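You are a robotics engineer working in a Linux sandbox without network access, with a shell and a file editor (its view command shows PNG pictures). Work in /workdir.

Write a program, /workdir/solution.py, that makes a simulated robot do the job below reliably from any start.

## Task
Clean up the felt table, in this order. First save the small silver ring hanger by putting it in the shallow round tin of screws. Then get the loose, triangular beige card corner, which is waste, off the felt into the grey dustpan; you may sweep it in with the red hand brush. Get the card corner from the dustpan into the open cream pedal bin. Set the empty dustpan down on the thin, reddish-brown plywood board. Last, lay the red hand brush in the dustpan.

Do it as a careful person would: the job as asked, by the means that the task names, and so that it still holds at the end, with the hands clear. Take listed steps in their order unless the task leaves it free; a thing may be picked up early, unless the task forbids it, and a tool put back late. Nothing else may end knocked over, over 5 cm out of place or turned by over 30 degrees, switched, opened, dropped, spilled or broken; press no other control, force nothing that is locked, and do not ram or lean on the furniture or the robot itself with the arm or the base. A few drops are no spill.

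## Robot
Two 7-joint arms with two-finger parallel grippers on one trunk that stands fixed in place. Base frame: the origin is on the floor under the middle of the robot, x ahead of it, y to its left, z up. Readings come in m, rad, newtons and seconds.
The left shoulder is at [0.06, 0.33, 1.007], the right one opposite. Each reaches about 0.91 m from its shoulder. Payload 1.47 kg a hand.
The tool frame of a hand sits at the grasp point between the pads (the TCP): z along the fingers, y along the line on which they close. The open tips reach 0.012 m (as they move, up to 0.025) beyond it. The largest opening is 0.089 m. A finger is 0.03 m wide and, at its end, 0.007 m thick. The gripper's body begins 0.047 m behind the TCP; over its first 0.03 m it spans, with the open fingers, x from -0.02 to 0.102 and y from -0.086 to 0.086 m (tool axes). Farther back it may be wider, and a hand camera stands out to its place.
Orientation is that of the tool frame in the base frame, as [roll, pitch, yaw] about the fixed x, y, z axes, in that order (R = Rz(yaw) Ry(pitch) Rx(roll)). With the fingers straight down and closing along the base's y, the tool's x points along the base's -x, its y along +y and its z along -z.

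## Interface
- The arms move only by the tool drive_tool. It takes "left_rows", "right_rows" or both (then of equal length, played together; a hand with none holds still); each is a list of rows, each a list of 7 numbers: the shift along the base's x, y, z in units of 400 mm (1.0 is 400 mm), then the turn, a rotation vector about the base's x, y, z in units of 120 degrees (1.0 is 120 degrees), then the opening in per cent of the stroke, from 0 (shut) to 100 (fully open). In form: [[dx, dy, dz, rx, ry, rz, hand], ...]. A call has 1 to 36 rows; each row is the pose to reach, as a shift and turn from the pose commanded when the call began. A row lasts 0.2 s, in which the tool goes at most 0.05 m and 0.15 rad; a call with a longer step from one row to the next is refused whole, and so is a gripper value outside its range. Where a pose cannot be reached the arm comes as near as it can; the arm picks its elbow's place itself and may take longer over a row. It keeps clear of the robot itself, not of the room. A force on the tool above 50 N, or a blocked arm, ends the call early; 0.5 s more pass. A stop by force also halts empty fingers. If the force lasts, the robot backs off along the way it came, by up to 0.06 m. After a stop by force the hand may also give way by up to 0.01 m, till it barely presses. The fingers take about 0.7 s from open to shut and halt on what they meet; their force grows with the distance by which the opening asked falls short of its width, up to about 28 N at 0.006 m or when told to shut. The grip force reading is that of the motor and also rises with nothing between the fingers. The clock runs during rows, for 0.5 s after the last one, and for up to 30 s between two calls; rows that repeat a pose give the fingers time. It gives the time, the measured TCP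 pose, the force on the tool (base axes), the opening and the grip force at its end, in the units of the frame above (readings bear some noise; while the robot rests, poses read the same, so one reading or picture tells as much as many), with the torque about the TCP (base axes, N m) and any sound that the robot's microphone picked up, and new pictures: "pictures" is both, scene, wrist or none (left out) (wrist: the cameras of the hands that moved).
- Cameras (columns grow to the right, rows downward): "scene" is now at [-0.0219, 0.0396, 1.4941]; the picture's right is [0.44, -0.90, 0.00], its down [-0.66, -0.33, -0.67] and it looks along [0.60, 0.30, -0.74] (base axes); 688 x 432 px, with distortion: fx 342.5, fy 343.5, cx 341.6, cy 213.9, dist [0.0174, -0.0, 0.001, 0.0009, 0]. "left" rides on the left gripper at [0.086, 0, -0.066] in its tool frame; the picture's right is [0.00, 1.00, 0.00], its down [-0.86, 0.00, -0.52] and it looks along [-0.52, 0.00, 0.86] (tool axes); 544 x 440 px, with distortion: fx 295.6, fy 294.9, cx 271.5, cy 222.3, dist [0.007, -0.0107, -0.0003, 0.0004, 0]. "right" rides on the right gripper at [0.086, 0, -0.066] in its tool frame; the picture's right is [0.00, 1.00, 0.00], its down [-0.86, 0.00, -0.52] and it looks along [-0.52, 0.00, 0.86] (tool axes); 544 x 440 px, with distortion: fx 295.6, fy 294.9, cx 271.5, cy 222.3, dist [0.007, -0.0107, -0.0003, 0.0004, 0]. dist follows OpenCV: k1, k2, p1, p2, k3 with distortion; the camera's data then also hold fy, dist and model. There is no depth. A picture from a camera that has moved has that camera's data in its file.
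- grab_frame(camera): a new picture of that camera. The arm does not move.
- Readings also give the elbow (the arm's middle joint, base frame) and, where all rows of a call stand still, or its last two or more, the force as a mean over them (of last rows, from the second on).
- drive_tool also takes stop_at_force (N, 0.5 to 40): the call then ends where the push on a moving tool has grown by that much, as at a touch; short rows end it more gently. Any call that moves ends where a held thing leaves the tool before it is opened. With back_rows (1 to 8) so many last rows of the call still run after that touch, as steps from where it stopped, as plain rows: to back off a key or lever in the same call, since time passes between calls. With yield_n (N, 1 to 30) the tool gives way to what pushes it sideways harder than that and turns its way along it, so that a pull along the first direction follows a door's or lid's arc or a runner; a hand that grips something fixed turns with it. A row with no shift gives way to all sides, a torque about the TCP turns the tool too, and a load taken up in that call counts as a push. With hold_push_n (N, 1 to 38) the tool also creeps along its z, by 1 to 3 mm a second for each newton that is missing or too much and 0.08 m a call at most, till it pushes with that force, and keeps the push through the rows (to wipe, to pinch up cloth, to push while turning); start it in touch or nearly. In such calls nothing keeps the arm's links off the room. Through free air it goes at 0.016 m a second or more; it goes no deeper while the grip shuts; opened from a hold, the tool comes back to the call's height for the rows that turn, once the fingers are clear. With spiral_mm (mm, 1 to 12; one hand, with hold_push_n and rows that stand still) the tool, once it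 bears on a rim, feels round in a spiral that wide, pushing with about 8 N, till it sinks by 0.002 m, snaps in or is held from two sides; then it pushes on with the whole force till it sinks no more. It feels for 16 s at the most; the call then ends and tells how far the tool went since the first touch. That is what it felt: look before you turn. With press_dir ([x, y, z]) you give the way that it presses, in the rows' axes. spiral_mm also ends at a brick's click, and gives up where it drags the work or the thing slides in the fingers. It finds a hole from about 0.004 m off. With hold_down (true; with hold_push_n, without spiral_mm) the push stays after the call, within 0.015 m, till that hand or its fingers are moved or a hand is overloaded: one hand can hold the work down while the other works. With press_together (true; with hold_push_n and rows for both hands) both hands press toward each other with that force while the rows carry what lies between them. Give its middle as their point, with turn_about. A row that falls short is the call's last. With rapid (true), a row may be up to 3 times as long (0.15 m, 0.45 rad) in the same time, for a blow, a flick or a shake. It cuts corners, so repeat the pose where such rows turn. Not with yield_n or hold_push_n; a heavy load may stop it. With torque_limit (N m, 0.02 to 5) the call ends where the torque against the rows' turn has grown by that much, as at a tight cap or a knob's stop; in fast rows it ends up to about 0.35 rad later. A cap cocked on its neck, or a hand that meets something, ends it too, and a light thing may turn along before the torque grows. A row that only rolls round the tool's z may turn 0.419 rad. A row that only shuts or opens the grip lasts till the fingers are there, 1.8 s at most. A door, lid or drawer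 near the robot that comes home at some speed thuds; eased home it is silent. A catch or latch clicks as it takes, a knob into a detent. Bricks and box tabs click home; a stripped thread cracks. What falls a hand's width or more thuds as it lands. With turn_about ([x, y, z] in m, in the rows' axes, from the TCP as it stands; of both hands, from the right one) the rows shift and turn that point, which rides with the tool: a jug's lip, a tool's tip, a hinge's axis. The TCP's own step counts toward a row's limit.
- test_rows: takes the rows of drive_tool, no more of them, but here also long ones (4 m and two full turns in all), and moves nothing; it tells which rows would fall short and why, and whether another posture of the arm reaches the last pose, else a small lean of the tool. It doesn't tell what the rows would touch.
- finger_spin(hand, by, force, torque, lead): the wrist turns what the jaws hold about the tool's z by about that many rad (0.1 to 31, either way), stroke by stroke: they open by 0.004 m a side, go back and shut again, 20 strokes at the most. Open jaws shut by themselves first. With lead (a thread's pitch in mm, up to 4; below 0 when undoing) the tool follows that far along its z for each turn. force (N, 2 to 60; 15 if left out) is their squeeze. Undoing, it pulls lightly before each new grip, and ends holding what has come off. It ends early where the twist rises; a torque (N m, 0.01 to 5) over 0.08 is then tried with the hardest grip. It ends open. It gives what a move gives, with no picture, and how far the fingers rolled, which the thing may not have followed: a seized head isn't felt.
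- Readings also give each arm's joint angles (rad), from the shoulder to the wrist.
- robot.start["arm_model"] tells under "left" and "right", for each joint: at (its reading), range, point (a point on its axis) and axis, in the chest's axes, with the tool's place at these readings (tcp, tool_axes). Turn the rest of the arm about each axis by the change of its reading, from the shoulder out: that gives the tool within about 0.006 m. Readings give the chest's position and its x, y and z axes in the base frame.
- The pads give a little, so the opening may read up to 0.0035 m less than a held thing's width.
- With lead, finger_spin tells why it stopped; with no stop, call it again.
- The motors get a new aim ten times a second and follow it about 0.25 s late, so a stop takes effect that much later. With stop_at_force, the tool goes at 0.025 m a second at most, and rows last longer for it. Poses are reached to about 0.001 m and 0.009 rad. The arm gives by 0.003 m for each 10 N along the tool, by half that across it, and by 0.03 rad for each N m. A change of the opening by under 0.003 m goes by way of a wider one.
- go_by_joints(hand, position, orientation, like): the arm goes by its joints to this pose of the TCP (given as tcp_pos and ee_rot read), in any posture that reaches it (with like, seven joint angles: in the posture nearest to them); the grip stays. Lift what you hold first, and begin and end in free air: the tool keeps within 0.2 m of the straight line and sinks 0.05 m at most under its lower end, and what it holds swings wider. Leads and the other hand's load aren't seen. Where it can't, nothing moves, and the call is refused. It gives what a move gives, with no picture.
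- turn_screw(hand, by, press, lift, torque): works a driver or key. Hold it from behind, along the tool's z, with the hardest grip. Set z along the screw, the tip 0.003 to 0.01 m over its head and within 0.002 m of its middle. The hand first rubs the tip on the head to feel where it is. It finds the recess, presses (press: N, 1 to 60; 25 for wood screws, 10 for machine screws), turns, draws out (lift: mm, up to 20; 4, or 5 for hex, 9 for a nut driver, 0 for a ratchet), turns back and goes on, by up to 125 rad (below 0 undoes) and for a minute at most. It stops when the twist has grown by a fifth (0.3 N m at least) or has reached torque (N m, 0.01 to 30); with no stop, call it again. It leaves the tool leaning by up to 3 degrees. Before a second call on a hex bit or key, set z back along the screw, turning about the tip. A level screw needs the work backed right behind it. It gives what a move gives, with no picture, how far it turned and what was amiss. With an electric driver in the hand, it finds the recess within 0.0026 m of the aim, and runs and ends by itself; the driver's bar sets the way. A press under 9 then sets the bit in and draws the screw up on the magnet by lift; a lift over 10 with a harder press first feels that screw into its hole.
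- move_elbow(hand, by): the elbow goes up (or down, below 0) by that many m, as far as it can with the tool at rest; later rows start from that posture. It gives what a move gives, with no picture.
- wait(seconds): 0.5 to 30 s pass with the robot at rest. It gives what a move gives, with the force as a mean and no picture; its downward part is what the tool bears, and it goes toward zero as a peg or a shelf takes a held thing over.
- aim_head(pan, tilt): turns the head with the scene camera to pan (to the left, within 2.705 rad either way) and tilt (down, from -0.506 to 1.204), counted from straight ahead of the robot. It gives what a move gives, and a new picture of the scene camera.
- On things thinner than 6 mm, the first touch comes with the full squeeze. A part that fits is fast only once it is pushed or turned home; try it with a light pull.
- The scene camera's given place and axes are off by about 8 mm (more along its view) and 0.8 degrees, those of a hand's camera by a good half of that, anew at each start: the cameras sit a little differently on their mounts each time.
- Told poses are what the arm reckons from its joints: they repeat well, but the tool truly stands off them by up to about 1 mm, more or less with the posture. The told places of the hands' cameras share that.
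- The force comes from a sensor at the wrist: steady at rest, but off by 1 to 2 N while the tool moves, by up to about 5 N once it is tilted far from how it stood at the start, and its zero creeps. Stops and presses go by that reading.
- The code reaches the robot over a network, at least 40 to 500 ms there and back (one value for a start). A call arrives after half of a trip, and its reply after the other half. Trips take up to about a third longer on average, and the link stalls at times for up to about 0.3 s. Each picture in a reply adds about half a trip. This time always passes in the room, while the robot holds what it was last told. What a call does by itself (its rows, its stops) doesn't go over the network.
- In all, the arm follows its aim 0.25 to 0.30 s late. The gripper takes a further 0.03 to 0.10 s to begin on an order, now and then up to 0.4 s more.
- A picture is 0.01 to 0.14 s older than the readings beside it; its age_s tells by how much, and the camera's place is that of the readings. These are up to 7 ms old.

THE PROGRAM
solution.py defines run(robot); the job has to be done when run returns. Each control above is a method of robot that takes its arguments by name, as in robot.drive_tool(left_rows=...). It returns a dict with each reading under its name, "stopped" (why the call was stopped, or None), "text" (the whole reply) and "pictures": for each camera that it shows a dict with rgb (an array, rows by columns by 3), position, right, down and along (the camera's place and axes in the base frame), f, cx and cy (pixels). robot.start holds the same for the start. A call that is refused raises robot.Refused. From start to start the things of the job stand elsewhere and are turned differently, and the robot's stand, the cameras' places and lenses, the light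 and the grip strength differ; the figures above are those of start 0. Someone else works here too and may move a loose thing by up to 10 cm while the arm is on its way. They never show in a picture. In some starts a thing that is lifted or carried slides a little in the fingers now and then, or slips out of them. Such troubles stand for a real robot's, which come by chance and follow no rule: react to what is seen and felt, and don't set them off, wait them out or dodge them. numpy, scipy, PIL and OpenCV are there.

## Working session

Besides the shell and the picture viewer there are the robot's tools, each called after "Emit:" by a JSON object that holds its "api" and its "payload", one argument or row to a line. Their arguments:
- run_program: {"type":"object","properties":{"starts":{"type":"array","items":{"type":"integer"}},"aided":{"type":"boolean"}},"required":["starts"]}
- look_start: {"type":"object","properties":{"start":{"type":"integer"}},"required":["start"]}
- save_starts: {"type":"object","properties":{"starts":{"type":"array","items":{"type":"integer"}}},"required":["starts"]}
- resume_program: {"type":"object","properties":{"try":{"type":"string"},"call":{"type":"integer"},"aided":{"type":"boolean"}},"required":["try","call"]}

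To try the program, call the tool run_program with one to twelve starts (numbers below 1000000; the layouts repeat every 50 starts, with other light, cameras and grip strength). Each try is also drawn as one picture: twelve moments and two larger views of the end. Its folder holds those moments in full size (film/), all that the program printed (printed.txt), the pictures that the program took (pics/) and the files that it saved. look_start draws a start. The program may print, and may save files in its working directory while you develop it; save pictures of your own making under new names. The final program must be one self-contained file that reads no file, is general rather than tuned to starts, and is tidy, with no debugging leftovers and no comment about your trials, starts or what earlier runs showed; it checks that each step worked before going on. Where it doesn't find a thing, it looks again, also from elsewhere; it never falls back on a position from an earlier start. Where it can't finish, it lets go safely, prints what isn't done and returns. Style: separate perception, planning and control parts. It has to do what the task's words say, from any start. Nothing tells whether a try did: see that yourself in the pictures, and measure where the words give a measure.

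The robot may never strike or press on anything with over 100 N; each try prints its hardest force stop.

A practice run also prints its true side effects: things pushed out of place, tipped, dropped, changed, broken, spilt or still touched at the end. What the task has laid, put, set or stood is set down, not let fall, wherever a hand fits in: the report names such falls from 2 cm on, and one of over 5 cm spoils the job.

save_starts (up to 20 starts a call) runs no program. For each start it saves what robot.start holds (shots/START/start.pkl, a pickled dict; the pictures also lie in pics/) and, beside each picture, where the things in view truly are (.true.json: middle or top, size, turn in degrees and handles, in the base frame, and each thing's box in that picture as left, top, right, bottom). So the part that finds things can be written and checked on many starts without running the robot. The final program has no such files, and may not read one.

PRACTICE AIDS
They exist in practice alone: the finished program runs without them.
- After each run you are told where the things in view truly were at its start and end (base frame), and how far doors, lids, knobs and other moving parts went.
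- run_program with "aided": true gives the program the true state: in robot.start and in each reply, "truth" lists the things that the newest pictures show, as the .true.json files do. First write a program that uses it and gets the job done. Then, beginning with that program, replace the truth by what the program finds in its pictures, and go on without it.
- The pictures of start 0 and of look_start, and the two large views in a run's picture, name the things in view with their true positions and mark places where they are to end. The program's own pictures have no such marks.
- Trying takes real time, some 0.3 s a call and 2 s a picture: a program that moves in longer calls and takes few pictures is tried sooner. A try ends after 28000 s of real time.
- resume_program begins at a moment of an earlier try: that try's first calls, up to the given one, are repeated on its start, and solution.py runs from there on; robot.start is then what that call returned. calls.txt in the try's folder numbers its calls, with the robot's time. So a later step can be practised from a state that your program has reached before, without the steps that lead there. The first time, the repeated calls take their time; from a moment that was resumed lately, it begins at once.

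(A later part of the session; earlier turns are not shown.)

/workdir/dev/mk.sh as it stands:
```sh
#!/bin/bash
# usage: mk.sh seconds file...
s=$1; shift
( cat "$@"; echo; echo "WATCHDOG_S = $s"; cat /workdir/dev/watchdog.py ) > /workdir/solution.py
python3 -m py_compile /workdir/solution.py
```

```bash
cd /workdir; ls; ls dev dev/src; wc -l dev/src/*.py; cat dev/build.sh; cat dev/ed.py
```

```text
__pycache__
dev
pics
runs
shots
solution.py
start0
view
dev:
aided_lib.py
aided_run.py
build.sh
cal
carve.py
col0.py
colors.py
common.py
crops.py
cstat.py
data.py
ed.py
err1.pkl
exp10.py
exp2.py
exp3.py
exp4.py
exp5.py
exp6.py
exp7.py
exp8.py
exp9.py
gbin.py
gen3.py
kin0.py
logger.py
logs.py
mk.sh
mont.py
ovl.py
ovl2.py
poses3.py
pv.py
replay.py
sh2.py
show.py
src
summ.py
summ2.py
tanom.py
tanom2.py
tcal.py
tedge.py
tfar.py
tfind.py
tfing.py
tgeo.py
tgeo2.py
topview.py
tplan.py
tref.py
tshow.py
ttrack.py
tver.py
twall.py
vox.pkl
watchdog.py
x0.py
zero.py

dev/src:
00_head.py
10_arm.py
20_things.py
30_view.py
35_fit.py
40_eyes.py
50_plan.py
55_goals.py
60_control.py
70_job.py
   136 dev/src/00_head.py
   142 dev/src/10_arm.py
   157 dev/src/20_things.py
   273 dev/src/30_view.py
   331 dev/src/35_fit.py
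   177 dev/src/40_eyes.py
   390 dev/src/50_plan.py
    98 dev/src/55_goals.py
   280 dev/src/60_control.py
   229 dev/src/70_job.py
  2213 total
#!/bin/bash
cd /workdir/dev; ./mk.sh ${1:-900} src/*.py logger.py
def sub(f,a,b):
    f=f if '/' in f else '/workdir/dev/src/'+[x for x in sorted(__import__('os').listdir('/workdir/dev/src')) if x.startswith(f)][0]
    s=open(f).read();assert s.count(a)==1,(f,s.count(a),a);open(f,'w').write(s.replace(a,b))
def between(f,a,b,new):
    "replace from the start of a up to (not including) b; b None: to the end"
    f=f if '/' in f else '/workdir/dev/src/'+[x for x in sorted(__import__('os').listdir('/workdir/dev/src')) if x.startswith(f)][0]
    s=open(f).read();assert s.count(a)==1,(f,s.count(a),a);i=s.index(a);j=len(s) if b is None else s.index(b,i+1);open(f,'w').write(s[:i]+new+s[j:])
```

```bash
cd /workdir; cat dev/src/00_head.py dev/src/10_arm.py dev/src/20_things.py
```

```text
"""Clean up the felt table.

The hanger goes into the screw tin, the card corner into the dustpan and from there into the
pedal bin, the dustpan onto the plywood board, and the brush into the dustpan.

Parts: geometry, models of the robot and the things, perception, planning, control, the job.
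All lengths are in metres and all angles in radians, in the robot's base frame.
"""
from collections import namedtuple
from contextlib import suppress
from functools import cached_property, lru_cache
from itertools import islice, product

import cv2
import numpy as np
from scipy.optimize import least_squares
from scipy.spatial.transform import Rotation

TABLE = 0.80
UP = np.array([0.0, 0.0, 1.0])
HANDS = ("left", "right")


class Trouble(Exception):
    """A step that cannot be done as planned."""


# ======================================================================================
# Geometry
# ======================================================================================

def turn(angle, i, j):
    """Rotation matrices that turn axis i toward axis j."""
    angle = np.asarray(angle, float)
    out = np.zeros(angle.shape + (3, 3))
    out[..., i, i] = out[..., j, j] = np.cos(angle)
    out[..., j, i] = np.sin(angle)
    out[..., i, j] = -out[..., j, i]
    out[..., 3 - i - j, 3 - i - j] = 1.0
    return out


def rot_x(angle):
    return turn(angle, 1, 2)


def rot_y(angle):
    return turn(angle, 2, 0)


def rot_z(angle):
    return turn(angle, 0, 1)


def wrap(angle):
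    return (angle + np.pi) % (2 * np.pi) - np.pi


def norm(v):
    return np.linalg.norm(v, axis=-1)


def unit(v):
    v = np.asarray(v, float)
    return v / norm(v)[..., None]


def heading(angle):
    return np.array([np.cos(angle), np.sin(angle), 0.0])


def bearing(v):
    return np.arctan2(v[1], v[0])


class Pose(namedtuple("Pose", "p R")):
    """A place and an orientation; a @ b chains two of them."""

    @staticmethod
    def flat(x, y, yaw, z=TABLE):
        return Pose(np.array([x, y, z], float), rot_z(yaw))

    def __matmul__(self, other):
        return Pose(self.p + self.R @ other.p, self.R @ other.R)

    def inverse(self):
        return Pose(-self.p @ self.R, self.R.T)

    def place(self, points):
        return np.asarray(points, float) @ self.R.T + self.p

    def local(self, points):
        return (np.asarray(points, float) - self.p) @ self.R

    def shifted(self, by):
        return Pose(self.p + by, self.R)

    def raised(self, by):
        return self.shifted(by * UP)

    def turn_to(self, other):
        return Rotation.from_matrix(other.R @ self.R.T).as_rotvec()

    def toward(self, other, share):
        spin = Rotation.from_rotvec(self.turn_to(other) * share).as_matrix()
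        return Pose(self.p + (other.p - self.p) * share, spin @ self.R)

    @property
    def yaw(self):
        return bearing(self.R[:, 0])


def line_of_poses(start, end, step, turn_step):
    """Evenly spaced poses after start, up to and including end."""
    count = int(max(norm(end.p - start.p) / step, norm(start.turn_to(end)) / turn_step)) + 1
    return [start.toward(end, k / count) for k in range(1, count + 1)]


def box(x0, x1, y0, y1, z0, z1):
    return np.array([(x, y, z) for x in (x0, x1) for y in (y0, y1) for z in (z0, z1)])


def turns(count):
    return np.linspace(0, 2 * np.pi, count, endpoint=False)


def ring(radius, z, count=28):
    a = turns(count)
    return np.stack([radius * np.cos(a), radius * np.sin(a), np.full(count, z)], 1)


def box_distance(points, low, high):
    """Signed distance of points from an axis-aligned box."""
    d = np.maximum(low - points, points - high)
    return norm(np.maximum(d, 0)) + np.minimum(d.max(-1), 0)


# ======================================================================================
# Model of the robot
# ======================================================================================

SHOULDER = {"left": np.array([0.06, 0.33, 1.007]), "right": np.array([0.06, -0.33, 1.007])}
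JOINT_SIGN = {"left": np.array([-1.0, 1, -1, 1, -1, 1, -1]), "right": np.ones(7)}
JOINT_LOW = np.array([-3.054, -2.024, -3.054, -0.052, -3.054, -1.658, -3.054])
JOINT_HIGH = np.array([3.054, 2.059, 3.054, 3.159, 3.054, 3.106, 3.054])
UPPER_ARM = np.array([0.0525, 0.0, 0.293])
FOREARM = np.array([-0.0775, 0.0, 0.3425])
WRIST_TO_TCP = np.array([-0.076, 0.0, 0.2468])
TOOL_FLIP = np.diag([-1.0, -1.0, 1.0])
FINGERS_DOWN = np.diag([-1.0, 1.0, -1.0])
FULL_OPENING = 0.089
HAND_CAMERA = Pose(np.array([0.086, 0.0, -0.066]),
                   np.array([[0.0, -0.856, -0.517], [1.0, 0.0, 0.0], [0.0, -0.517, 0.856]]))
HEAD = np.array([-0.10, 0.0, 1.55])

# Balls (x, y, z, radius) that enclose each link of the left arm; the right arm is its mirror.
LINK_BALLS = [np.array(balls) for balls in (
    [(0, 0, -.2, .066), (0, 0, -.13, .064), (0, 0, -.06, .066), (0, 0, 0, .064)],
    [(0, -.083, 0, .058), (0, -.088, .055, .052), (0, -.083, .11, .056), (0, -.04, .11, .053),
     (0, 0, .11, .054), (0, 0, .16, .052)],
    [(-.0525, 0, -.09, .051), (-.048, 0, -.045, .053), (-.025, -.01, -.01, .06),
     (0, -.02, 0, .053), (0, .025, 0, .05)],
    [(0, .073, 0, .051), (-.038, .076, .048, .047), (-.0775, .068, .095, .051),
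     (-.0775, .03, .1, .05), (-.0775, 0, .1, .048), (-.0775, 0, .145, .048)],
    [(0, 0, -.16, .047), (0, .012, -.12, .044), (0, .045, -.085, .04), (0, .056, -.045, .039),
     (0, .053, 0, .047)],
    [(0, .01, 0, .046), (0, -.02, 0, .045), (-.04, -.005, .005, .049), (-.08, 0, 0, .048),
     (-.076, 0, .045, .045), (-.076, 0, .085, .043)],
)]
PALM_BALLS = np.array([
    (0, 0, -.155, .043), (0, .012, -.122, .044), (0, -.012, -.122, .044), (0, .022, -.092, .037),
    (0, -.022, -.092, .037), (0, .028, -.068, .029), (0, -.028, -.068, .029), (0, 0, -.068, .029),
    (-.038, 0, -.1, .028), (.094, 0, -.076, .026), (.07, 0, -.098, .015), (.05, 0, -.112, .015)])


def tip_reach(opening):
    """How far the fingertips stand beyond the TCP."""
    return np.interp(opening, [0, .022, .044, .067, .089], [.025, .0255, .0238, .0195, .0123])


def hand_balls(opening):
    """Balls that enclose the gripper and its camera, in the tool frame."""
    tip, half = tip_reach(opening), opening / 2
    finger = [(x, half + .004, tip - back, .007)
              for x in (-.009, 0, .009) for back in (.007, .019, .031)]
    finger += [(0, half + .011, tip - .042, .016), (0, .044 + .3 * opening, tip - .076, .017),
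               (0, .028 + .4 * opening, tip - .06, .016)]
    finger = np.array(finger)
    return np.vstack([PALM_BALLS, finger, finger * [1, -1, 1, 1]])


def link_frames(hand, joints):
    """Origins and axes of the six links and of the tool, for any batch of joint angles."""
    q = np.asarray(joints) * JOINT_SIGN[hand]
    axes = [rot_z(q[..., 0])]
    for k in range(1, 7):
        axes.append(axes[-1] @ (rot_y if k % 2 else rot_z)(q[..., k]))
    axes[6] = axes[6] @ TOOL_FLIP
    shoulder = np.broadcast_to(SHOULDER[hand], q.shape[:-1] + (3,))
    elbow = shoulder + axes[2] @ UPPER_ARM
    wrist = elbow + axes[3] @ FOREARM
    tcp = wrist + axes[5] @ WRIST_TO_TCP
    return list(zip((shoulder, shoulder, elbow, elbow, wrist, wrist, tcp), axes))


def tool_pose(hand, joints):
    return Pose(*link_frames(hand, joints)[6])


def arm_balls(hand, joints, tool_balls):
    """Centres and radii of the balls round an arm, and the link that each belongs to."""
    mirror = [1, 1 if hand == "left" else -1, 1, 1]
    groups = [balls * mirror for balls in LINK_BALLS] + [tool_balls]
    centres = [origin[..., None, :] + balls[:, :3] @ np.swapaxes(axes, -1, -2)
               for (origin, axes), balls in zip(link_frames(hand, joints), groups)]
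    link = np.repeat(np.arange(7), [len(balls) for balls in groups])
    return np.concatenate(centres, -2), np.vstack(groups)[:, 3], link


def joint_room(joints):
    """The least distance of any joint from its stops."""
    return np.minimum(joints - JOINT_LOW, JOINT_HIGH - joints).min(-1)


def postures(hand, pose, count=72):
    """Joint angles that reach a tool pose, in closed form for a spread of last-joint angles."""
    q7 = np.linspace(-2.85, 2.85, count)
    axes6 = pose.R @ TOOL_FLIP @ rot_z(-q7)
    reach = pose.p - axes6 @ WRIST_TO_TCP - SHOULDER[hand]
    upper, fore = norm(UPPER_ARM), norm(FOREARM)
    cosine = (norm(reach) ** 2 - upper ** 2 - fore ** 2) / (2 * upper * fore)
    straight = np.arctan2(UPPER_ARM[0], UPPER_ARM[2]) - np.arctan2(FOREARM[0], FOREARM[2])
    q4 = straight + np.arccos(np.clip(cosine, -1, 1))
    in4 = rot_y(-q4) @ UPPER_ARM + FOREARM
    in6 = np.einsum("nji,nj->ni", axes6, reach)
    ratio = in4[:, 2] / np.hypot(in6[:, 0], in6[:, 2])
    ok = (abs(cosine) < 1) & (abs(ratio) < 1)
    q7, q4, axes6, in4, in6, ratio = (a[ok] for a in (q7, q4, axes6, in4, in6, ratio))
    found = []
    for wrist_side in (1, -1):
        q6 = wrap(wrist_side * np.arccos(ratio) - np.arctan2(in6[:, 0], in6[:, 2]))
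        in5 = np.einsum("nij,nj->ni", rot_y(q6), in6)
        q5 = wrap(np.arctan2(in4[:, 1], in4[:, 0]) - np.arctan2(in5[:, 1], in5[:, 0]))
        axes3 = axes6 @ rot_y(-q6) @ rot_z(-q5) @ rot_y(-q4)
        for side in (1, -1):
            q1 = np.arctan2(side * axes3[:, 1, 2], side * axes3[:, 0, 2])
            q2 = side * np.arccos(np.clip(axes3[:, 2, 2], -1, 1))
            q3 = np.arctan2(side * axes3[:, 2, 1], -side * axes3[:, 2, 0])
            found.append(np.stack([q1, q2, q3, q4, q5, q6, q7], 1))
    found = np.concatenate(found) * JOINT_SIGN[hand]
    return found[joint_room(found) > 0.2]


def follow(hand, joints, poses):
    """The joint angles along a line of poses when the joints move as little as they can.

    Takes a batch of start postures. Returns the angles at each pose and the worst miss.
    """
    q = np.array(joints, float)
    track, miss = [], np.zeros(len(q))
    for pose in poses:
        for sweep in range(4):
            frames = link_frames(hand, q)
            tcp, axes = frames[6]
            spin = 0.5 * np.cross(axes, pose.R, axis=-2).sum(-1)
            error = np.concatenate([pose.p - tcp, 0.3 * spin], -1)
            if sweep == 3 or norm(error).max() < 3e-4:
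                break
            axis = np.stack([R[..., 1 if k % 2 else 2] for k, (_, R) in enumerate(frames)], 1)
            axis = axis * JOINT_SIGN[hand][:, None]
            lever = tcp[:, None] - np.stack([origin for origin, _ in frames], 1)
            jac = np.concatenate([np.cross(axis, lever), 0.3 * axis], -1)
            gram = np.swapaxes(jac, 1, 2) @ jac + 3e-5 * np.eye(6)
            q = q + np.clip((jac @ np.linalg.solve(gram, error[..., None]))[..., 0], -0.4, 0.4)
        track.append(q)
        miss = np.maximum(miss, norm(error))
    return np.stack(track, 1), miss


# ======================================================================================
# Models of the things
# ======================================================================================

Part = namedtuple("Part", "points colour")
Grip = namedtuple("Grip", "point width cost rolls", defaults=[(0,)])
Thing = namedtuple("Thing", "shape pose")
Wall = namedtuple("Wall", "normal offset")
Load = namedtuple("Load", "shape pose")


class Shape:
    """A thing as it rests on a level surface: its convex parts and the places to take it by.

    At a grip the jaws shut along the thing's y, or rolled about its x by one of the grip's rolls.
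    The fingers may lean along its x by any of the leans. Rolls and leans are given in degrees.
    The fingertips stay above the floor, a height in the thing's frame. A thing that is too large
    to be known by its outline in a close picture has lines: chains of points along its plainest edges.
    """

    def __init__(self, name, parts, grips=(), leans=(0,), floor=0.001, lines=()):
        self.name, self.parts, self.grips, self.leans, self.floor = name, parts, grips, leans, floor
        self.edges = np.array([pair for line in lines for pair in zip(line, line[1:])])
        self.lows = np.array([part.points.min(0) for part in parts])
        self.highs = np.array([part.points.max(0) for part in parts])
        self.corners = np.vstack([part.points for part in parts])
        self.middle = (self.lows.min(0) + self.highs.max(0)) / 2
        self.radius = norm(self.corners - self.middle).max()

    def distance(self, points):
        return box_distance(points[..., None, :], self.lows, self.highs).min(-1)

    @cached_property
    def skin(self):
        """Points spread over the thing, the outermost ones first."""
        cloud = np.vstack([np.linspace(part.points[:, None], part.points[None], 7).reshape(-1, 3)
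                           for part in self.parts])
        gap = norm(cloud - self.middle)
        chosen = []
        while gap.max() > min(0.03, 0.6 * self.radius) or not chosen:
            chosen.append(cloud[gap.argmax()])
            to_new = norm(cloud - chosen[-1])
            gap = np.minimum(gap, to_new) if len(chosen) > 1 else to_new
        return np.array(chosen)

    def tipped(self, by, grips):
        """The same thing resting on another side."""
        floor = (self.corners @ by.T)[:, 2].min()
        moved = Pose(-floor * UP, by)
        parts = [Part(moved.place(part.points), part.colour) for part in self.parts]
        grips = [grip._replace(point=moved.place(grip.point)) for grip in grips]
        return Shape(self.name, parts, grips, self.leans)


def bar(start, end, width):
    """A bar along x; each of its ends is (x, lowest z, highest z)."""
    return np.array([(x, y, z) for x, *heights in (start, end)
                     for y in (-width / 2, width / 2) for z in heights])


def drum(bottom, top):
    """A round body; its bottom and its top are each (radius, z)."""
    return np.vstack([ring(*bottom), ring(*top)])


def wire(a, b):
    return np.vstack([box(-.001, .001, -.001, .001, -.001, .001) + end for end in (a, b)])


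HANGER = Shape("hanger", [
    Part(np.vstack([box(-.011, .005, -.0058, .0058, 0, .002), ring(.0064, .001, 8) - (.011, 0, 0)]), "mirror"),
    *(Part(wire(a, b) * (1, side, 1), "mirror") for side in (-1, 1) for a, b in (
        ((.004, .0052, .002), (.011, .0063, .009)), ((.011, .0063, .009), (.0145, 0, .0125)))),
], [Grip((.006, y, .002), .015, 25 * abs(y)) for y in (0, .004, -.004)], leans=(0, 12, 25), floor=0.0005)

TIN_RADIUS = 0.041
TIN = Shape("tin", [Part(drum((TIN_RADIUS, 0), (TIN_RADIUS, .014)), "steel")])


def wedge(bottom, top):
    return np.array([(x, y, z) for x, y in ((-.038, 0), (.038, 0), (0, .038)) for z in (bottom, top)])


CARD = Shape("card", [Part(wedge(0, .026), "card or shade"), Part(wedge(.026, .027), "card")],
             [Grip((0, .019, .012), .038, 0)], leans=(0, 15, -15, 30))
FALLEN_CARDS = [Shape("card", [Part(wedge(0, .027), "card")], leans=CARD.leans).tipped(by, [Grip(point, .027, 0)])
                for by, point in ((rot_x(np.pi / 2), (0, .012, .0135)),
                                  (rot_x(np.pi / 2) @ rot_z(-0.75 * np.pi), (0, .016, .0135)))]

PAN_FLOOR = 0.003
PAN_BODY = np.array([(-.046, -.1225), (.1715, .1225)])
PAN = Shape("dustpan", [
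    Part(box(-.044, .128, -.1225, .1225, 0, PAN_FLOOR), "grey"),
    Part(box(.128, .1715, -.1225, .1225, 0, .002), "dark"),
    Part(box(-.046, -.034, -.1225, .1225, 0, .05), "grey"),
    *(Part(bar(start, end, .004) + (0, side * .1205, 0), "grey") for side in (-1, 1) for start, end in (
        ((-.044, 0, .05), (.005, 0, .05)), ((.005, 0, .05), (.06, 0, .034)),
        ((.06, 0, .034), (.16, 0, .006)))),
    Part(bar((-.044, .033, .051), (-.1715, .047, .064), .024), "grey"),
], [Grip((.03, side * .1205, .026), .004, 0) for side in (-1, 1)],
    leans=(0, 15, -15, 30, -30, 45, -45), floor=PAN_FLOOR + 0.003, lines=[
    *(np.array([(-.044, 0, .05), (.005, 0, .05), (.06, 0, .034), (.11, 0, .02), (.16, 0, .006)]) + (0, y, 0)
      for y in (-.121, .121)),
    *(np.linspace((x, -.12, z), (x, .12, z), 5) for x, z in ((-.045, .05), (.128, .003), (.1715, .001))),
    *(np.linspace((-.05, y, .047), (-.16, y, .06), 3) for y in (-.012, .012))])

HANDLE_GRIPS = [Grip((x, 0, z), .023, cost, (0, 15, -15, 30, -30, 45, -45, 60, -60)) for x, z, cost in (
    (-.04, .061, .3), (-.08, .063, .9), (-.118, .066, 1.8))]


def head_grips(z, width, rolls=(0,)):
    return [Grip((x, 0, z), width, cost, rolls) for x, cost in ((.035, 0), (.075, .2), (.105, .6), (.125, 1.0))]


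BRUSH = Shape("brush", [
    Part(box(-.017, .138, -.017, .017, .046, .063), "red"),
    Part(bar((.005, .049, .069), (-.135, .057, .076), .022), "red"),
    Part(box(-.012, .14, -.018, .018, 0, .046), "bristle"),
], head_grips(.056, .035, (0, 12, -12, 22, -22, 30, -30)) + HANDLE_GRIPS, leans=(0, 15, -15, 30, -30, 45, 58, 70))
FALLEN_BRUSHES = [
    *(BRUSH.tipped(rot_x(side * np.pi / 2), head_grips(.0315, .06) + HANDLE_GRIPS) for side in (1, -1)),
    BRUSH.tipped(rot_x(np.pi) @ rot_y(-0.05), head_grips(.035, .03) + HANDLE_GRIPS)]

BOARD_HALF = np.array([.195, .145])
BOARD_TOP = 0.004
BOARD = Shape("board", [Part(box(-.195, .195, -.145, .145, 0, BOARD_TOP), "wood")])

BIN_RADIUS, BIN_HEIGHT, LID_MIDDLE = 0.125, 0.345, np.array([0, .143, .474])


class BinShape(Shape):
    """The open bin: its y axis points to the upright lid."""

    def distance(self, points):
        """The distance from its wall, lid and fittings, with room for a misjudged lid."""
        share = np.clip(points[..., 2] / BIN_HEIGHT, 0, 1)
        wall = np.hypot(norm(points[..., :2]) - (.112 + .006 * share), points[..., 2] - share * BIN_HEIGHT)
        from_lid = points - LID_MIDDLE
        lid = np.hypot(np.maximum(norm(from_lid[..., ::2]) - BIN_RADIUS, 0), from_lid[..., 1])
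        fittings = box_distance(points[..., None, :], self.lows[3:], self.highs[3:]).min(-1)
        return np.minimum.reduce([wall - .011, lid - .022, fittings - .005])


BIN = BinShape("bin", [
    Part(drum((.119, .022), (.12, .34)), "cream"),
    Part(drum((BIN_RADIUS, .34), (BIN_RADIUS, BIN_HEIGHT)), "dark"),
    Part(drum((.123, -.008), (.123, .008)) @ rot_x(np.radians(86)).T + LID_MIDDLE, "cream"),
    Part(box(-.04, .04, .12, .16, .31, .365), "dark"),
    Part(box(-.035, .035, .14, .175, .59, .625), "dark"),
    Part(box(-.04, .04, -.18, -.11, .01, .046), "dark"),
], lines=[np.resize(ring(.121, BIN_HEIGHT), (29, 3))])

FRAME_LEAN = 0.13

STANCES = {"hanger": [HANGER], "tin": [TIN], "card": [CARD, *FALLEN_CARDS], "dustpan": [PAN],
           "brush": [BRUSH, *FALLEN_BRUSHES], "board": [BOARD], "bin": [BIN]}
```

```bash
cd /workdir; cat dev/src/50_plan.py dev/src/55_goals.py
```

```text
# ======================================================================================
# Planning: free space and paths
# ======================================================================================

LINK_MARGIN = 0.008
TRAVEL_MARGIN = 0.03
CLUTTER_HEIGHT = 0.045
GRAZE = 0.0025
AMPLE = 0.08


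def pair_gaps(a, a_radii, b, b_radii):
    """The gaps between every ball of one set and every ball of another."""
    square = ((a * a).sum(-1)[..., :, None] + (b * b).sum(-1)[..., None, :]
              - 2 * a @ np.swapaxes(b, -1, -2))
    return np.sqrt(np.maximum(square, 0)) - a_radii[:, None] - b_radii


def polyline(corners, step=0.03, turn_step=0.12):
    """Evenly spaced poses along a chain of poses, both ends included."""
    return corners[:1] + [pose for a, b in zip(corners, corners[1:])
                          for pose in line_of_poses(a, b, step, turn_step)]


class Room:
    """What one arm, with its opening and its load, has to keep clear of."""

    def __init__(self, hand, things, walls, front, other_arm, opening, load=None):
        self.hand, self.things, self.walls, self.front, self.load = hand, things, walls, front, load
        self.other_arm = other_arm
        self.hand_balls = self.tool_balls = hand_balls(opening)
        if load:
            skin = load.pose.place(load.shape.skin)
            self.tool_balls = np.vstack([self.hand_balls, np.column_stack([skin, np.zeros(len(skin))])])

    def distance(self, points, floor=TABLE):
        flat = points.reshape(-1, 3)
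        off_mast = flat - HEAD
        off_mast[:, 2] = np.maximum(off_mast[:, 2], 0)
        least = np.minimum.reduce([flat[:, 2] - floor, norm(off_mast) - 0.05, norm(flat - HEAD) - 0.14]
                                  + [wall.offset - flat @ wall.normal for wall in self.walls])
        for shape, pose in self.things:
            local = pose.local(flat)
            near = box_distance(local, shape.lows.min(0), shape.highs.max(0)) < 0.07 + AMPLE
            least[near] = np.minimum(least[near], shape.distance(local[near]))
        return least.reshape(points.shape[:-1])

    def tool_gaps(self, poses):
        """The free space round each ball of the hand and its load, at each of some tool poses."""
        centres = np.array([pose.place(self.tool_balls[:, :3]) for pose in poses])
        return self.distance(centres) - self.tool_balls[:, 3]

    def tool_fits(self, poses, taking, graze=GRAZE):
        """Whether the tool is free all along a line; a thing to be taken may touch what it lies by."""
        gaps = self.tool_gaps(poses)
        if taking:
            load = slice(len(self.hand_balls), None)
            gaps[:, load] -= np.clip(gaps[0, load].min(), -0.012, 0)
        return gaps.min() > -graze

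    def hand_gap(self, pose):
        """The free space between the hand and the things round it."""
        return (self.distance(pose.place(self.hand_balls[:, :3]), 0) - self.hand_balls[:, 3]).min()

    def arm_clearance(self, joints, floor=TABLE):
        """The free space round the arm's links, and between the tool and the robot."""
        centres, radii, link = arm_balls(self.hand, joints, self.tool_balls)
        gaps = pair_gaps(centres, radii, *self.other_arm).min(-1) - 0.05
        links = (link > 0) & (link < 6)
        gaps[..., links] = np.minimum(gaps[..., links], self.distance(centres[..., links, :], floor)
                                      - radii[links] - LINK_MARGIN)
        for near, far in ((link <= 1, link >= 4), ((link == 2) | (link == 3), link == 6)):
            own = pair_gaps(centres[..., far, :], radii[far], centres[..., near, :], radii[near])
            gaps[..., far] = np.minimum(gaps[..., far], own.min(-1) + 0.005)
        return np.minimum(gaps[..., link > 0].min(-1), AMPLE)

    def travel_clearance(self, joints):
        """The free space on a move by the joints, above any clutter.

        A load has to stay over the table, and a large one has to stay about level.
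        """
        floor = TABLE + CLUTTER_HEIGHT
        tcp, axes = tool_pose(self.hand, joints)
        centres = tcp[..., None, :] + self.tool_balls[:, :3] @ np.swapaxes(axes, -1, -2)
        clearance = np.minimum(self.arm_clearance(joints, floor),
                               (self.distance(centres, floor) - self.tool_balls[:, 3]).min(-1))
        if self.load:
            across, edge = self.front
            clearance = np.minimum(clearance, (tcp @ across - edge + 0.06) / 4)
        if self.load and self.load.shape.radius > 0.1:
            clearance = np.minimum(clearance, 0.5 * ((axes @ self.load.pose.R)[..., 2, 2] - 0.75))
        return clearance

    def along(self, joints, poses):
        """The arm's clearance along a line of poses from each of some postures, and where each ends.

        The clearance is below zero for a posture in which the line cannot be followed.
        """
        track, miss = follow(self.hand, joints, poses)
        followed = (miss < 0.002) & (joint_room(track).min(1) > 0.1)
        return np.where(followed, self.arm_clearance(track).min(1), -1.0), track[:, -1]


class Router:
    """Finds a path in joint space between two postures."""

    def __init__(self, room, start, goal, margin, barred, rng):
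        self.room, self.margin, self.barred, self.rng = room, margin, barred, rng
        self.ends = np.array([start, goal])
        self.end_clearance = room.travel_clearance(self.ends)

    def slack(self, joints):
        """Clearance beyond what is needed; less is needed close to a cramped end of the path."""
        from_ends = abs(joints[:, None] - self.ends).max(-1)
        need = (self.end_clearance - 0.004 + 0.03 * from_ends).min(1)
        slack = self.room.travel_clearance(joints) - np.minimum(need, self.margin)
        for posture in self.barred:
            slack[abs(joints - posture).max(1) < np.minimum(0.4, from_ends.min(1))] = -1
        return slack

    def free(self, a, b):
        way = np.linspace(a, b, int(abs(b - a).sum() / 0.08) + 3)
        return self.slack(way[2::6]).min() > 0 and self.slack(way).min() > 0

    def samples(self, count, spread):
        start, goal = self.ends
        joints = start + self.rng.random((count, 1)) * (goal - start)
        scale = spread * self.rng.random((count, 1)) * [1.0, 0.8, 1.0, 0.8, 0.7, 0.7, 0.4]
        joints = joints + self.rng.normal(size=(count, 7)) * scale
        tcp, axes = tool_pose(self.room.hand, joints)
        joints = joints[(joint_room(joints) > 0.3) & (joints[:, 3] > 0.65) & (tcp[:, 0] > 0.05) & (axes[:, 2, 2] < 0)]
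        return joints[self.slack(joints) > 0.01]

    def path(self):
        """The postures to pass, the goal last; None if no path is found."""
        start, goal = self.ends
        if self.free(start, goal):
            return [goal]
        trees = [[(start, None)], [(goal, None)]]
        for spread in (0.7, 1.2, 1.2, 1.8, 1.8):
            nodes = self.samples(250, spread)
            tcp, end_tcps = (tool_pose(self.room.hand, joints).p for joints in (nodes, self.ends))
            detour = (norm(nodes[:, None] - self.ends) + 4 * norm(tcp[:, None] - end_tcps)).sum(1)
            for node in nodes[np.argsort(detour)][:70]:
                links = [self.attach(tree, node) for tree in trees]
                if all(links):
                    return self.shortened(self.branch(links[0])[::-1] + self.branch(links[1])[1:])
        return None

    def attach(self, tree, node):
        nearest = sorted(tree[1:], key=lambda entry: norm(entry[0] - node))[:2]
        for parent in [tree[0]] + nearest:
            if self.free(parent[0], node):
                tree.append((node, parent))
                return tree[-1]
        return None

    @staticmethod
    def branch(entry):
        nodes = []
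        while entry:
            node, entry = entry
            nodes.append(node)
        return nodes

    def shortened(self, nodes):
        kept, at = [], 0
        while at < len(nodes) - 1:
            at = next((k for k in range(len(nodes) - 1, at + 1, -1) if self.free(nodes[at], nodes[k])), at + 1)
            kept.append(nodes[at])
        return kept


# ======================================================================================
# Planning: taking and setting down
# ======================================================================================

# The tool's pose in the thing's frame.
Grasp = namedtuple("Grasp", "pose width opening cost")
# A line into a tool pose, with the postures in which it can be entered and what each costs.
Access = namedtuple("Access", "line entries costs")
Goal = namedtuple("Goal", "pose cost")
# One end of a transfer: the line and the posture chosen for it.
Visit = namedtuple("Visit", "line entry")
Transfer = namedtuple("Transfer", "hand shape grasp pick goal cost")

FINGER_ROOM = 0.026
LIFT = 0.115
HOVER = 0.04


@lru_cache(maxsize=None)
def grasps_of(shape):
    """The ways to take a thing, the surest first."""
    found = []
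    lean_cost = 0.6 if shape.radius > 0.06 else 4 if shape.radius > 0.03 else 30
    for point, width, cost, rolls in shape.grips:
        for lean, roll, flip in product(np.radians(shape.leans), np.radians(rolls), (0, np.pi)):
            opening = np.clip(width + min(width, FINGER_ROOM) + 0.02 * abs(roll), 0.03, FULL_OPENING)
            balls, tips = hand_balls(opening), box(-.015, .015, -opening / 2, opening / 2, 0, tip_reach(width))
            axes = rot_x(roll) @ rot_z(flip) @ FINGERS_DOWN @ rot_y(lean)
            lowest = shape.floor - (tips @ axes[2]).min()
            tcp = point - np.clip((point[2] - lowest) / axes[2, 2], 0.006, 0.02) * axes[:, 2]
            if shape is HANGER:
                tcp = tcp + 0.008 * np.sign(np.round(axes[2, 0], 3)) * axes[:, 0]
            pose = Pose(np.append(tcp[:2], max(tcp[2], lowest)), axes)
            if (shape.distance(pose.place(balls[:, :3])) - balls[:, 3]).min() > -0.002:
                extra = lean_cost * lean ** 2 + (0.4 + 1.5 * abs(roll) if roll else 0)
                found.append(Grasp(pose, width, opening, cost + extra))
    return sorted(found, key=lambda grasp: grasp.cost)


def hover_line(line, loaded):
    """The poses from the outer end of a line to just short of its inner end.

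    A load goes straight down; an empty hand moves square to the line on which its jaws shut.
    """
    jaws = line[-1].R[:, 1]
    if loaded or abs(jaws[2]) < 0.1:
        return line[:-1] + [line[-1].raised(HOVER)]
    hover = line[-1].shifted((HOVER + 0.01) * unit(UP - jaws[2] * jaws))
    return [line[0], hover.raised(0.03), hover]


def spread_out(joints, count):
    """The first postures of a list that differ clearly from each other."""
    kept = []
    for posture in joints:
        if len(kept) < count and all(abs(posture - other).max() > 0.25 for other in kept):
            kept.append(posture)
    return np.array(kept)


def cramp_cost(clearance):
    return 1.5 * np.clip(1 - clearance / 0.045, 0, 1) ** 2


def travel_cost(start, end):
    return 0.08 * (abs(end - start) * [1, 1, 1, 1, 1, 1, 0.4]).sum(-1)


def posture_cost(hand, joints):
    """Dislikes joints near their stops, and an elbow that is low or behind the shoulder."""
    elbow = link_frames(hand, joints)[2][0] - SHOULDER[hand]
    return (2.0 * np.maximum(0.5 - joint_room(joints), 0) + 1.0 * np.maximum(0.15 - elbow[..., 2], 0)
            + 2.0 * np.maximum(-elbow[..., 0], 0))


def other_hand(hand):
    return HANDS[hand == "left"]


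class Planner:
    """Chooses hands, grasps and postures for a given state of the table and the arms.

    It shuns the tool poses at which something has gone wrong before.
    """

    def __init__(self, things, walls, front, joints, shunned=()):
        self.things, self.walls, self.front, self.joints, self.shunned = things, walls, front, joints, shunned

    def room(self, hand, opening, load=None, other_yields=False):
        """The room for one arm; the other arm counts as it stands, unless it will make way."""
        other = other_hand(hand)
        centres, radii, link = arm_balls(other, self.joints[other], np.vstack([PALM_BALLS, (0, 0, -.03, .09)]))
        other_arm = (centres[link == 0], radii[link == 0] + 0.03) if other_yields else (centres, radii)
        things = [thing for name, thing in self.things.items() if not (load and name == load.shape.name)]
        return Room(hand, things, self.walls, self.front, other_arm, opening, load)

    def ways_out(self, hand, pose):
        """Lines on which the tool may leave a pose, with what each costs."""
        inward = unit((SHOULDER[hand] - pose.p) * [1, 1, 0])
        off_bin = unit((pose.p - self.things["bin"].pose.p) * [1, 1, 0])
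        round_bin = np.cross(UP, inward) * np.sign(np.cross(UP, inward) @ off_bin)
        yield [pose, pose.raised(LIFT)], 0.0
        for side in (0.06 * inward, 0.07 * round_bin, 0.05 * inward + 0.12 * round_bin):
            yield [pose, pose.raised(0.045), pose.raised(LIFT).shifted(side)], 0.1 + norm(side)

    def access(self, room, pose, taking=False):
        """The best line to a tool pose; None if the pose is out of reach."""
        hand = room.hand
        if norm(pose.p - SHOULDER[hand]) > 0.906:
            return None
        joints = postures(hand, pose)
        if not len(joints) or not room.tool_fits([pose], taking):
            return None
        joints = joints[::len(joints) // 90 + 1]
        clear = room.arm_clearance(joints)
        rank = np.argsort(posture_cost(hand, joints) + cramp_cost(clear))
        joints = spread_out(joints[rank[clear[rank] > 0]], 10)
        failures = sum(side == hand and norm(bad.p - pose.p) < 0.02 and norm(bad.turn_to(pose)) < 0.2
                       for side, bad in self.shunned)
        best, risk = None, 0.6 * failures + 60 * max(0, 0.006 - room.hand_gap(pose))
        for corners, cost in self.ways_out(hand, pose) if len(joints) else ():
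            if not room.tool_fits(polyline(corners, 0.015), taking):
                continue
            clear, entries = room.along(joints, polyline(corners, 0.04))
            at_entry = room.travel_clearance(entries)
            ok = (clear > 0) & (joint_room(entries) > 0.22) & (at_entry > 0.003)
            costs = cost + risk + posture_cost(hand, entries) + cramp_cost(clear) + cramp_cost(at_entry)
            if ok.any() and (best is None or costs[ok].min() < best.costs.min()):
                best = Access(corners[::-1], entries[ok], costs[ok])
            if ok.any() and np.minimum(clear, at_entry)[ok].max() > 0.03:
                break
        return best

    def best_goal(self, room, goals, starts, start_costs, limit=np.inf):
        """The cheapest goal for the room's load: cost, goal, the start posture's index, visit."""
        best, reached = None, 0
        for goal in goals:
            if goal.cost + start_costs.min() + 0.2 > limit or reached >= 20:
                break
            way = self.access(room, goal.pose @ room.load.pose.inverse())
            if way:
                reached += 1
                total = start_costs[:, None] + way.costs + goal.cost + travel_cost(starts[:, None], way.entries)
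                i, j = np.unravel_index(total.argmin(), total.shape)
                if total[i, j] < limit:
                    limit, best = total[i, j], (total[i, j], goal, i, Visit(way.line, way.entries[j]))
        return best

    def transfer(self, thing, goals, limit=np.inf):
        """The best way for one hand to take a thing to one of its goals; None if there is none."""
        best = None
        for grasp, hand in product(grasps_of(thing.shape), HANDS):
            if grasp.cost + goals[0].cost + 0.4 > limit:
                break
            room = self.room(hand, grasp.opening, Load(thing.shape, grasp.pose.inverse()), True)
            way = self.access(room, thing.pose @ grasp.pose, taking=True)
            if way:
                costs = grasp.cost + way.costs + 0.5 * travel_cost(self.joints[hand], way.entries)
                found = self.best_goal(room, goals, way.entries, costs, limit)
                if found:
                    limit, goal, i, _ = found
                    best = Transfer(hand, thing.shape, grasp, Visit(way.line, way.entries[i]), goal, limit)
        return best

    def relay(self, thing, goals, spots, limit):
        """A transfer to one of some spots from which a second one reaches the goals."""
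        spots = list(spots)
        for _ in range(8):
            first = self.transfer(thing, spots, limit - 1.5) if spots else None
            if not first:
                return None
            moved = Thing(thing.shape, first.goal.pose)
            later = Planner({**self.things, thing.shape.name: moved}, self.walls, self.front, self.joints)
            if later.transfer(moved, goals, min(limit - first.cost, goals[0].cost + 5)):
                return first
            spots = [spot for spot in spots if norm(spot.pose.p - moved.pose.p) > 0.07
                     or abs(wrap(spot.pose.yaw - moved.pose.yaw)) > 0.7]
        return None

    def vantage(self, point, distance, hands, load=None):
        """A hand, the first if it will do, and a posture in which its camera looks down on a point."""
        best = (np.inf, None)
        for rank, hand in enumerate(hands):
            room = self.room(hand, FULL_OPENING, load, True)
            joints, costs = [np.zeros((0, 7))], [np.zeros(0)]
            for farther, tilt, toward in product((1.0, 1.35), (0.1, 0.4, 0.75), turns(8)):
                axes = rot_z(toward) @ rot_y(tilt)
                sight = point + np.linspace(0.12, farther * distance, 12)[:, None] * axes[:, 2]
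                for spin in turns(6) if room.distance(sight).min() > 0.02 else ():
                    camera = Pose(sight[-1], axes @ rot_z(spin) @ rot_x(np.pi - 0.12))
                    joints.append(postures(hand, camera @ HAND_CAMERA.inverse(), 10))
                    costs.append(np.full(len(joints[-1]), 0.6 * rank + 1.5 * tilt ** 2 + 2 * (farther - 1)))
            joints = np.concatenate(joints)
            costs = np.concatenate(costs) + posture_cost(hand, joints) + travel_cost(self.joints[hand], joints)
            for batch in np.array_split(np.argsort(costs), 20) if len(costs) > 20 else ():
                if costs[batch[0]] > best[0]:
                    break
                clear = room.travel_clearance(joints[batch])
                total = np.where(clear > 0.015, costs[batch] + 2 * cramp_cost(clear), np.inf)
                if total.min() < best[0]:
                    best = (total.min(), (hand, joints[batch[total.argmin()]]))
        return best[1]

    def rest(self, hand):
        """A posture in which an arm is drawn in, high and well to its own side."""
        room, side = self.room(hand, FULL_OPENING), 1 if hand == "left" else -1
        best = (np.inf, None)
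        for angle, radius, height in product((1.0, 0.5, 0.0), (0.2, 0.28), (1.25, 1.38)):
            place = SHOULDER[hand] * [1, 1, 0] + radius * heading(side * angle) + height * UP
            for yaw in side * angle + turns(4):
                joints = postures(hand, Pose(place, rot_z(yaw) @ FINGERS_DOWN), 16)
                if len(joints):
                    costs = (0.6 * (1 - angle) + posture_cost(hand, joints) + travel_cost(self.joints[hand], joints)
                             + 3 * cramp_cost(room.travel_clearance(joints) - 0.02))
                    best = min(best, (costs.min(), joints[costs.argmin()]), key=lambda entry: entry[0])
        return best[1]


# ======================================================================================
# Planning: where things are to go
# ======================================================================================

def by_cost(goals):
    return sorted(goals, key=lambda goal: goal.cost)


def tilted_goals(shape, middles, tilts, tilt_cost):
    """Goals that bring the middle of a thing to given points, at any turn and some tilt."""
    goals = []
    for (middle, cost), tilt in product(middles, np.radians(tilts)):
        for toward, yaw in product(turns(8), turns(6)) if tilt else product([0], turns(12)):
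            axes = rot_z(toward) @ rot_y(tilt) @ rot_z(yaw - toward)
            place = middle + 0.5 * shape.radius * np.sin(tilt) * UP - axes @ shape.middle
            goals.append(Goal(Pose(place, axes), cost + tilt_cost * tilt ** 2))
    return by_cost(goals)


def goals_in_tin(shape, tin):
    """Poses of the hanger just above the screws."""
    return tilted_goals(shape, [(tin.pose.place((0, 0, 0.0125 + shape.middle[2])), 0)], (0, 15), 8.0)


def goals_in_bin(shape, bin_):
    """Poses of the card in the bin's mouth, on the side away from the lid."""
    spots = [(0, -0.025, -0.03, 0), (0, -0.03, 0.015, 0.5)]
    middles = [(bin_.pose.place((x, y, BIN_HEIGHT + z)), cost) for x, y, z, cost in spots]
    return tilted_goals(shape, middles, (0, 25, 50, 70), 0.5)


def card_goals_in_pan(shape, pan):
    spots = [(0.05, 0, 0), (0.075, 0, 0.3), (0.06, 0.04, 0.4), (0.06, -0.04, 0.4)]
    middles = [(pan.pose.place((x, y, PAN_FLOOR + shape.middle[2])), cost) for x, y, cost in spots]
    return tilted_goals(shape, middles, (0,), 0)


def goals_on_board(shape, board):
    """Poses of the dustpan with its whole body on the board, the nearer to the middle the better."""
    goals = []
    body = box(*PAN_BODY.T.ravel(), 0, 0)
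    for yaw in turns(24):
        spread = (body @ rot_z(yaw).T)[:, :2]
        low, high = -BOARD_HALF - spread.min(0) + 0.008, BOARD_HALF - spread.max(0) - 0.008
        if (low > high + 0.002).any():
            continue
        inset = np.minimum(0.012, (high - low) / 2)
        ideal = np.clip(0, low + inset, high - inset)
        places = [np.clip(ideal + step, low, high) for step in [0, *ring(0.035, 0, 6)[:, :2]]]
        for place in np.unique(np.round(places, 3), axis=0):
            pose = Pose.flat(*place, yaw, BOARD_TOP)
            overhang = max(0, (abs(pose.place(shape.corners)[:, :2]) - BOARD_HALF).max())
            edge = np.minimum(place - low, high - place).min()
            goals.append(Goal(board.pose @ pose, 12 * norm(place) + 8 * overhang + 40 * max(0, 0.012 - edge)))
    return by_cost(goals)


@lru_cache(maxsize=None)
def brush_places(shape):
    """Poses in the pan's frame with the brush's head on the floor, clear of the walls and the handle."""
    points = np.vstack([np.linspace(part.points[:, None], part.points[None], 11).reshape(-1, 3)
                        for part in shape.parts])
    points = np.unique(np.round(points / 0.004) * 0.004, axis=0)
    goals = []
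    for yaw in turns(24):
        turned, head = (p @ rot_z(yaw).T + PAN_FLOOR * UP for p in (points, shape.parts[2].points))
        fitting = []
        for x, y in product(np.arange(0.02, 0.111, 0.015), np.arange(-0.06, 0.061, 0.015)):
            place = (x, y, 0) - rot_z(yaw) @ (shape.middle * [1, 1, 0])
            low, high = (head + place).min(0), (head + place).max(0)
            room = min(low[0] + 0.034, 0.16 - high[0], low[1] + 0.1185, 0.1185 - high[1])
            if room > 0.009:
                cost = 12 * np.hypot(x - 0.04, y) + 50 * max(0, 0.02 - room) + 10 * max(0, high[0] - 0.128)
                fitting.append(Goal(Pose.flat(*place[:2], yaw, PAN_FLOOR), cost))
        clear = (goal for goal in by_cost(fitting) if box_distance(
            (turned + goal.pose.p * [1, 1, 0])[:, None], PAN.lows[2:], PAN.highs[2:]).min() > 0.003)
        goals += islice(clear, 2)
    return by_cost(goals)


def brush_goals_in_pan(shape, pan):
    return [Goal(pan.pose @ goal.pose, goal.cost) for goal in brush_places(shape)]


def goals_on_felt(shape, grid, bare, near):
    """Places for a thing with bare felt all round it, the nearer to a point the better."""
    goals, half = [], int(shape.radius / grid.cell) + 5
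    for yaw in turns(12):
        plan = np.zeros((2 * half + 1,) * 2, np.uint8)
        paint(plan, ((shape.corners - shape.middle) @ rot_z(yaw).T)[:, 1::-1] / grid.cell + half, 1)
        plan = grow(plan, 2)
        fits = correlate(bare.astype(np.float32), plan) > plan.sum() - 0.5
        for middle in grid.points(TABLE)[::3, ::3][fits[::3, ::3]]:
            pose = Pose(middle - rot_z(yaw) @ (shape.middle * [1, 1, 0]), rot_z(yaw))
            goals.append(Goal(pose, 2 * norm((middle - near)[:2])))
    return by_cost(goals)
```

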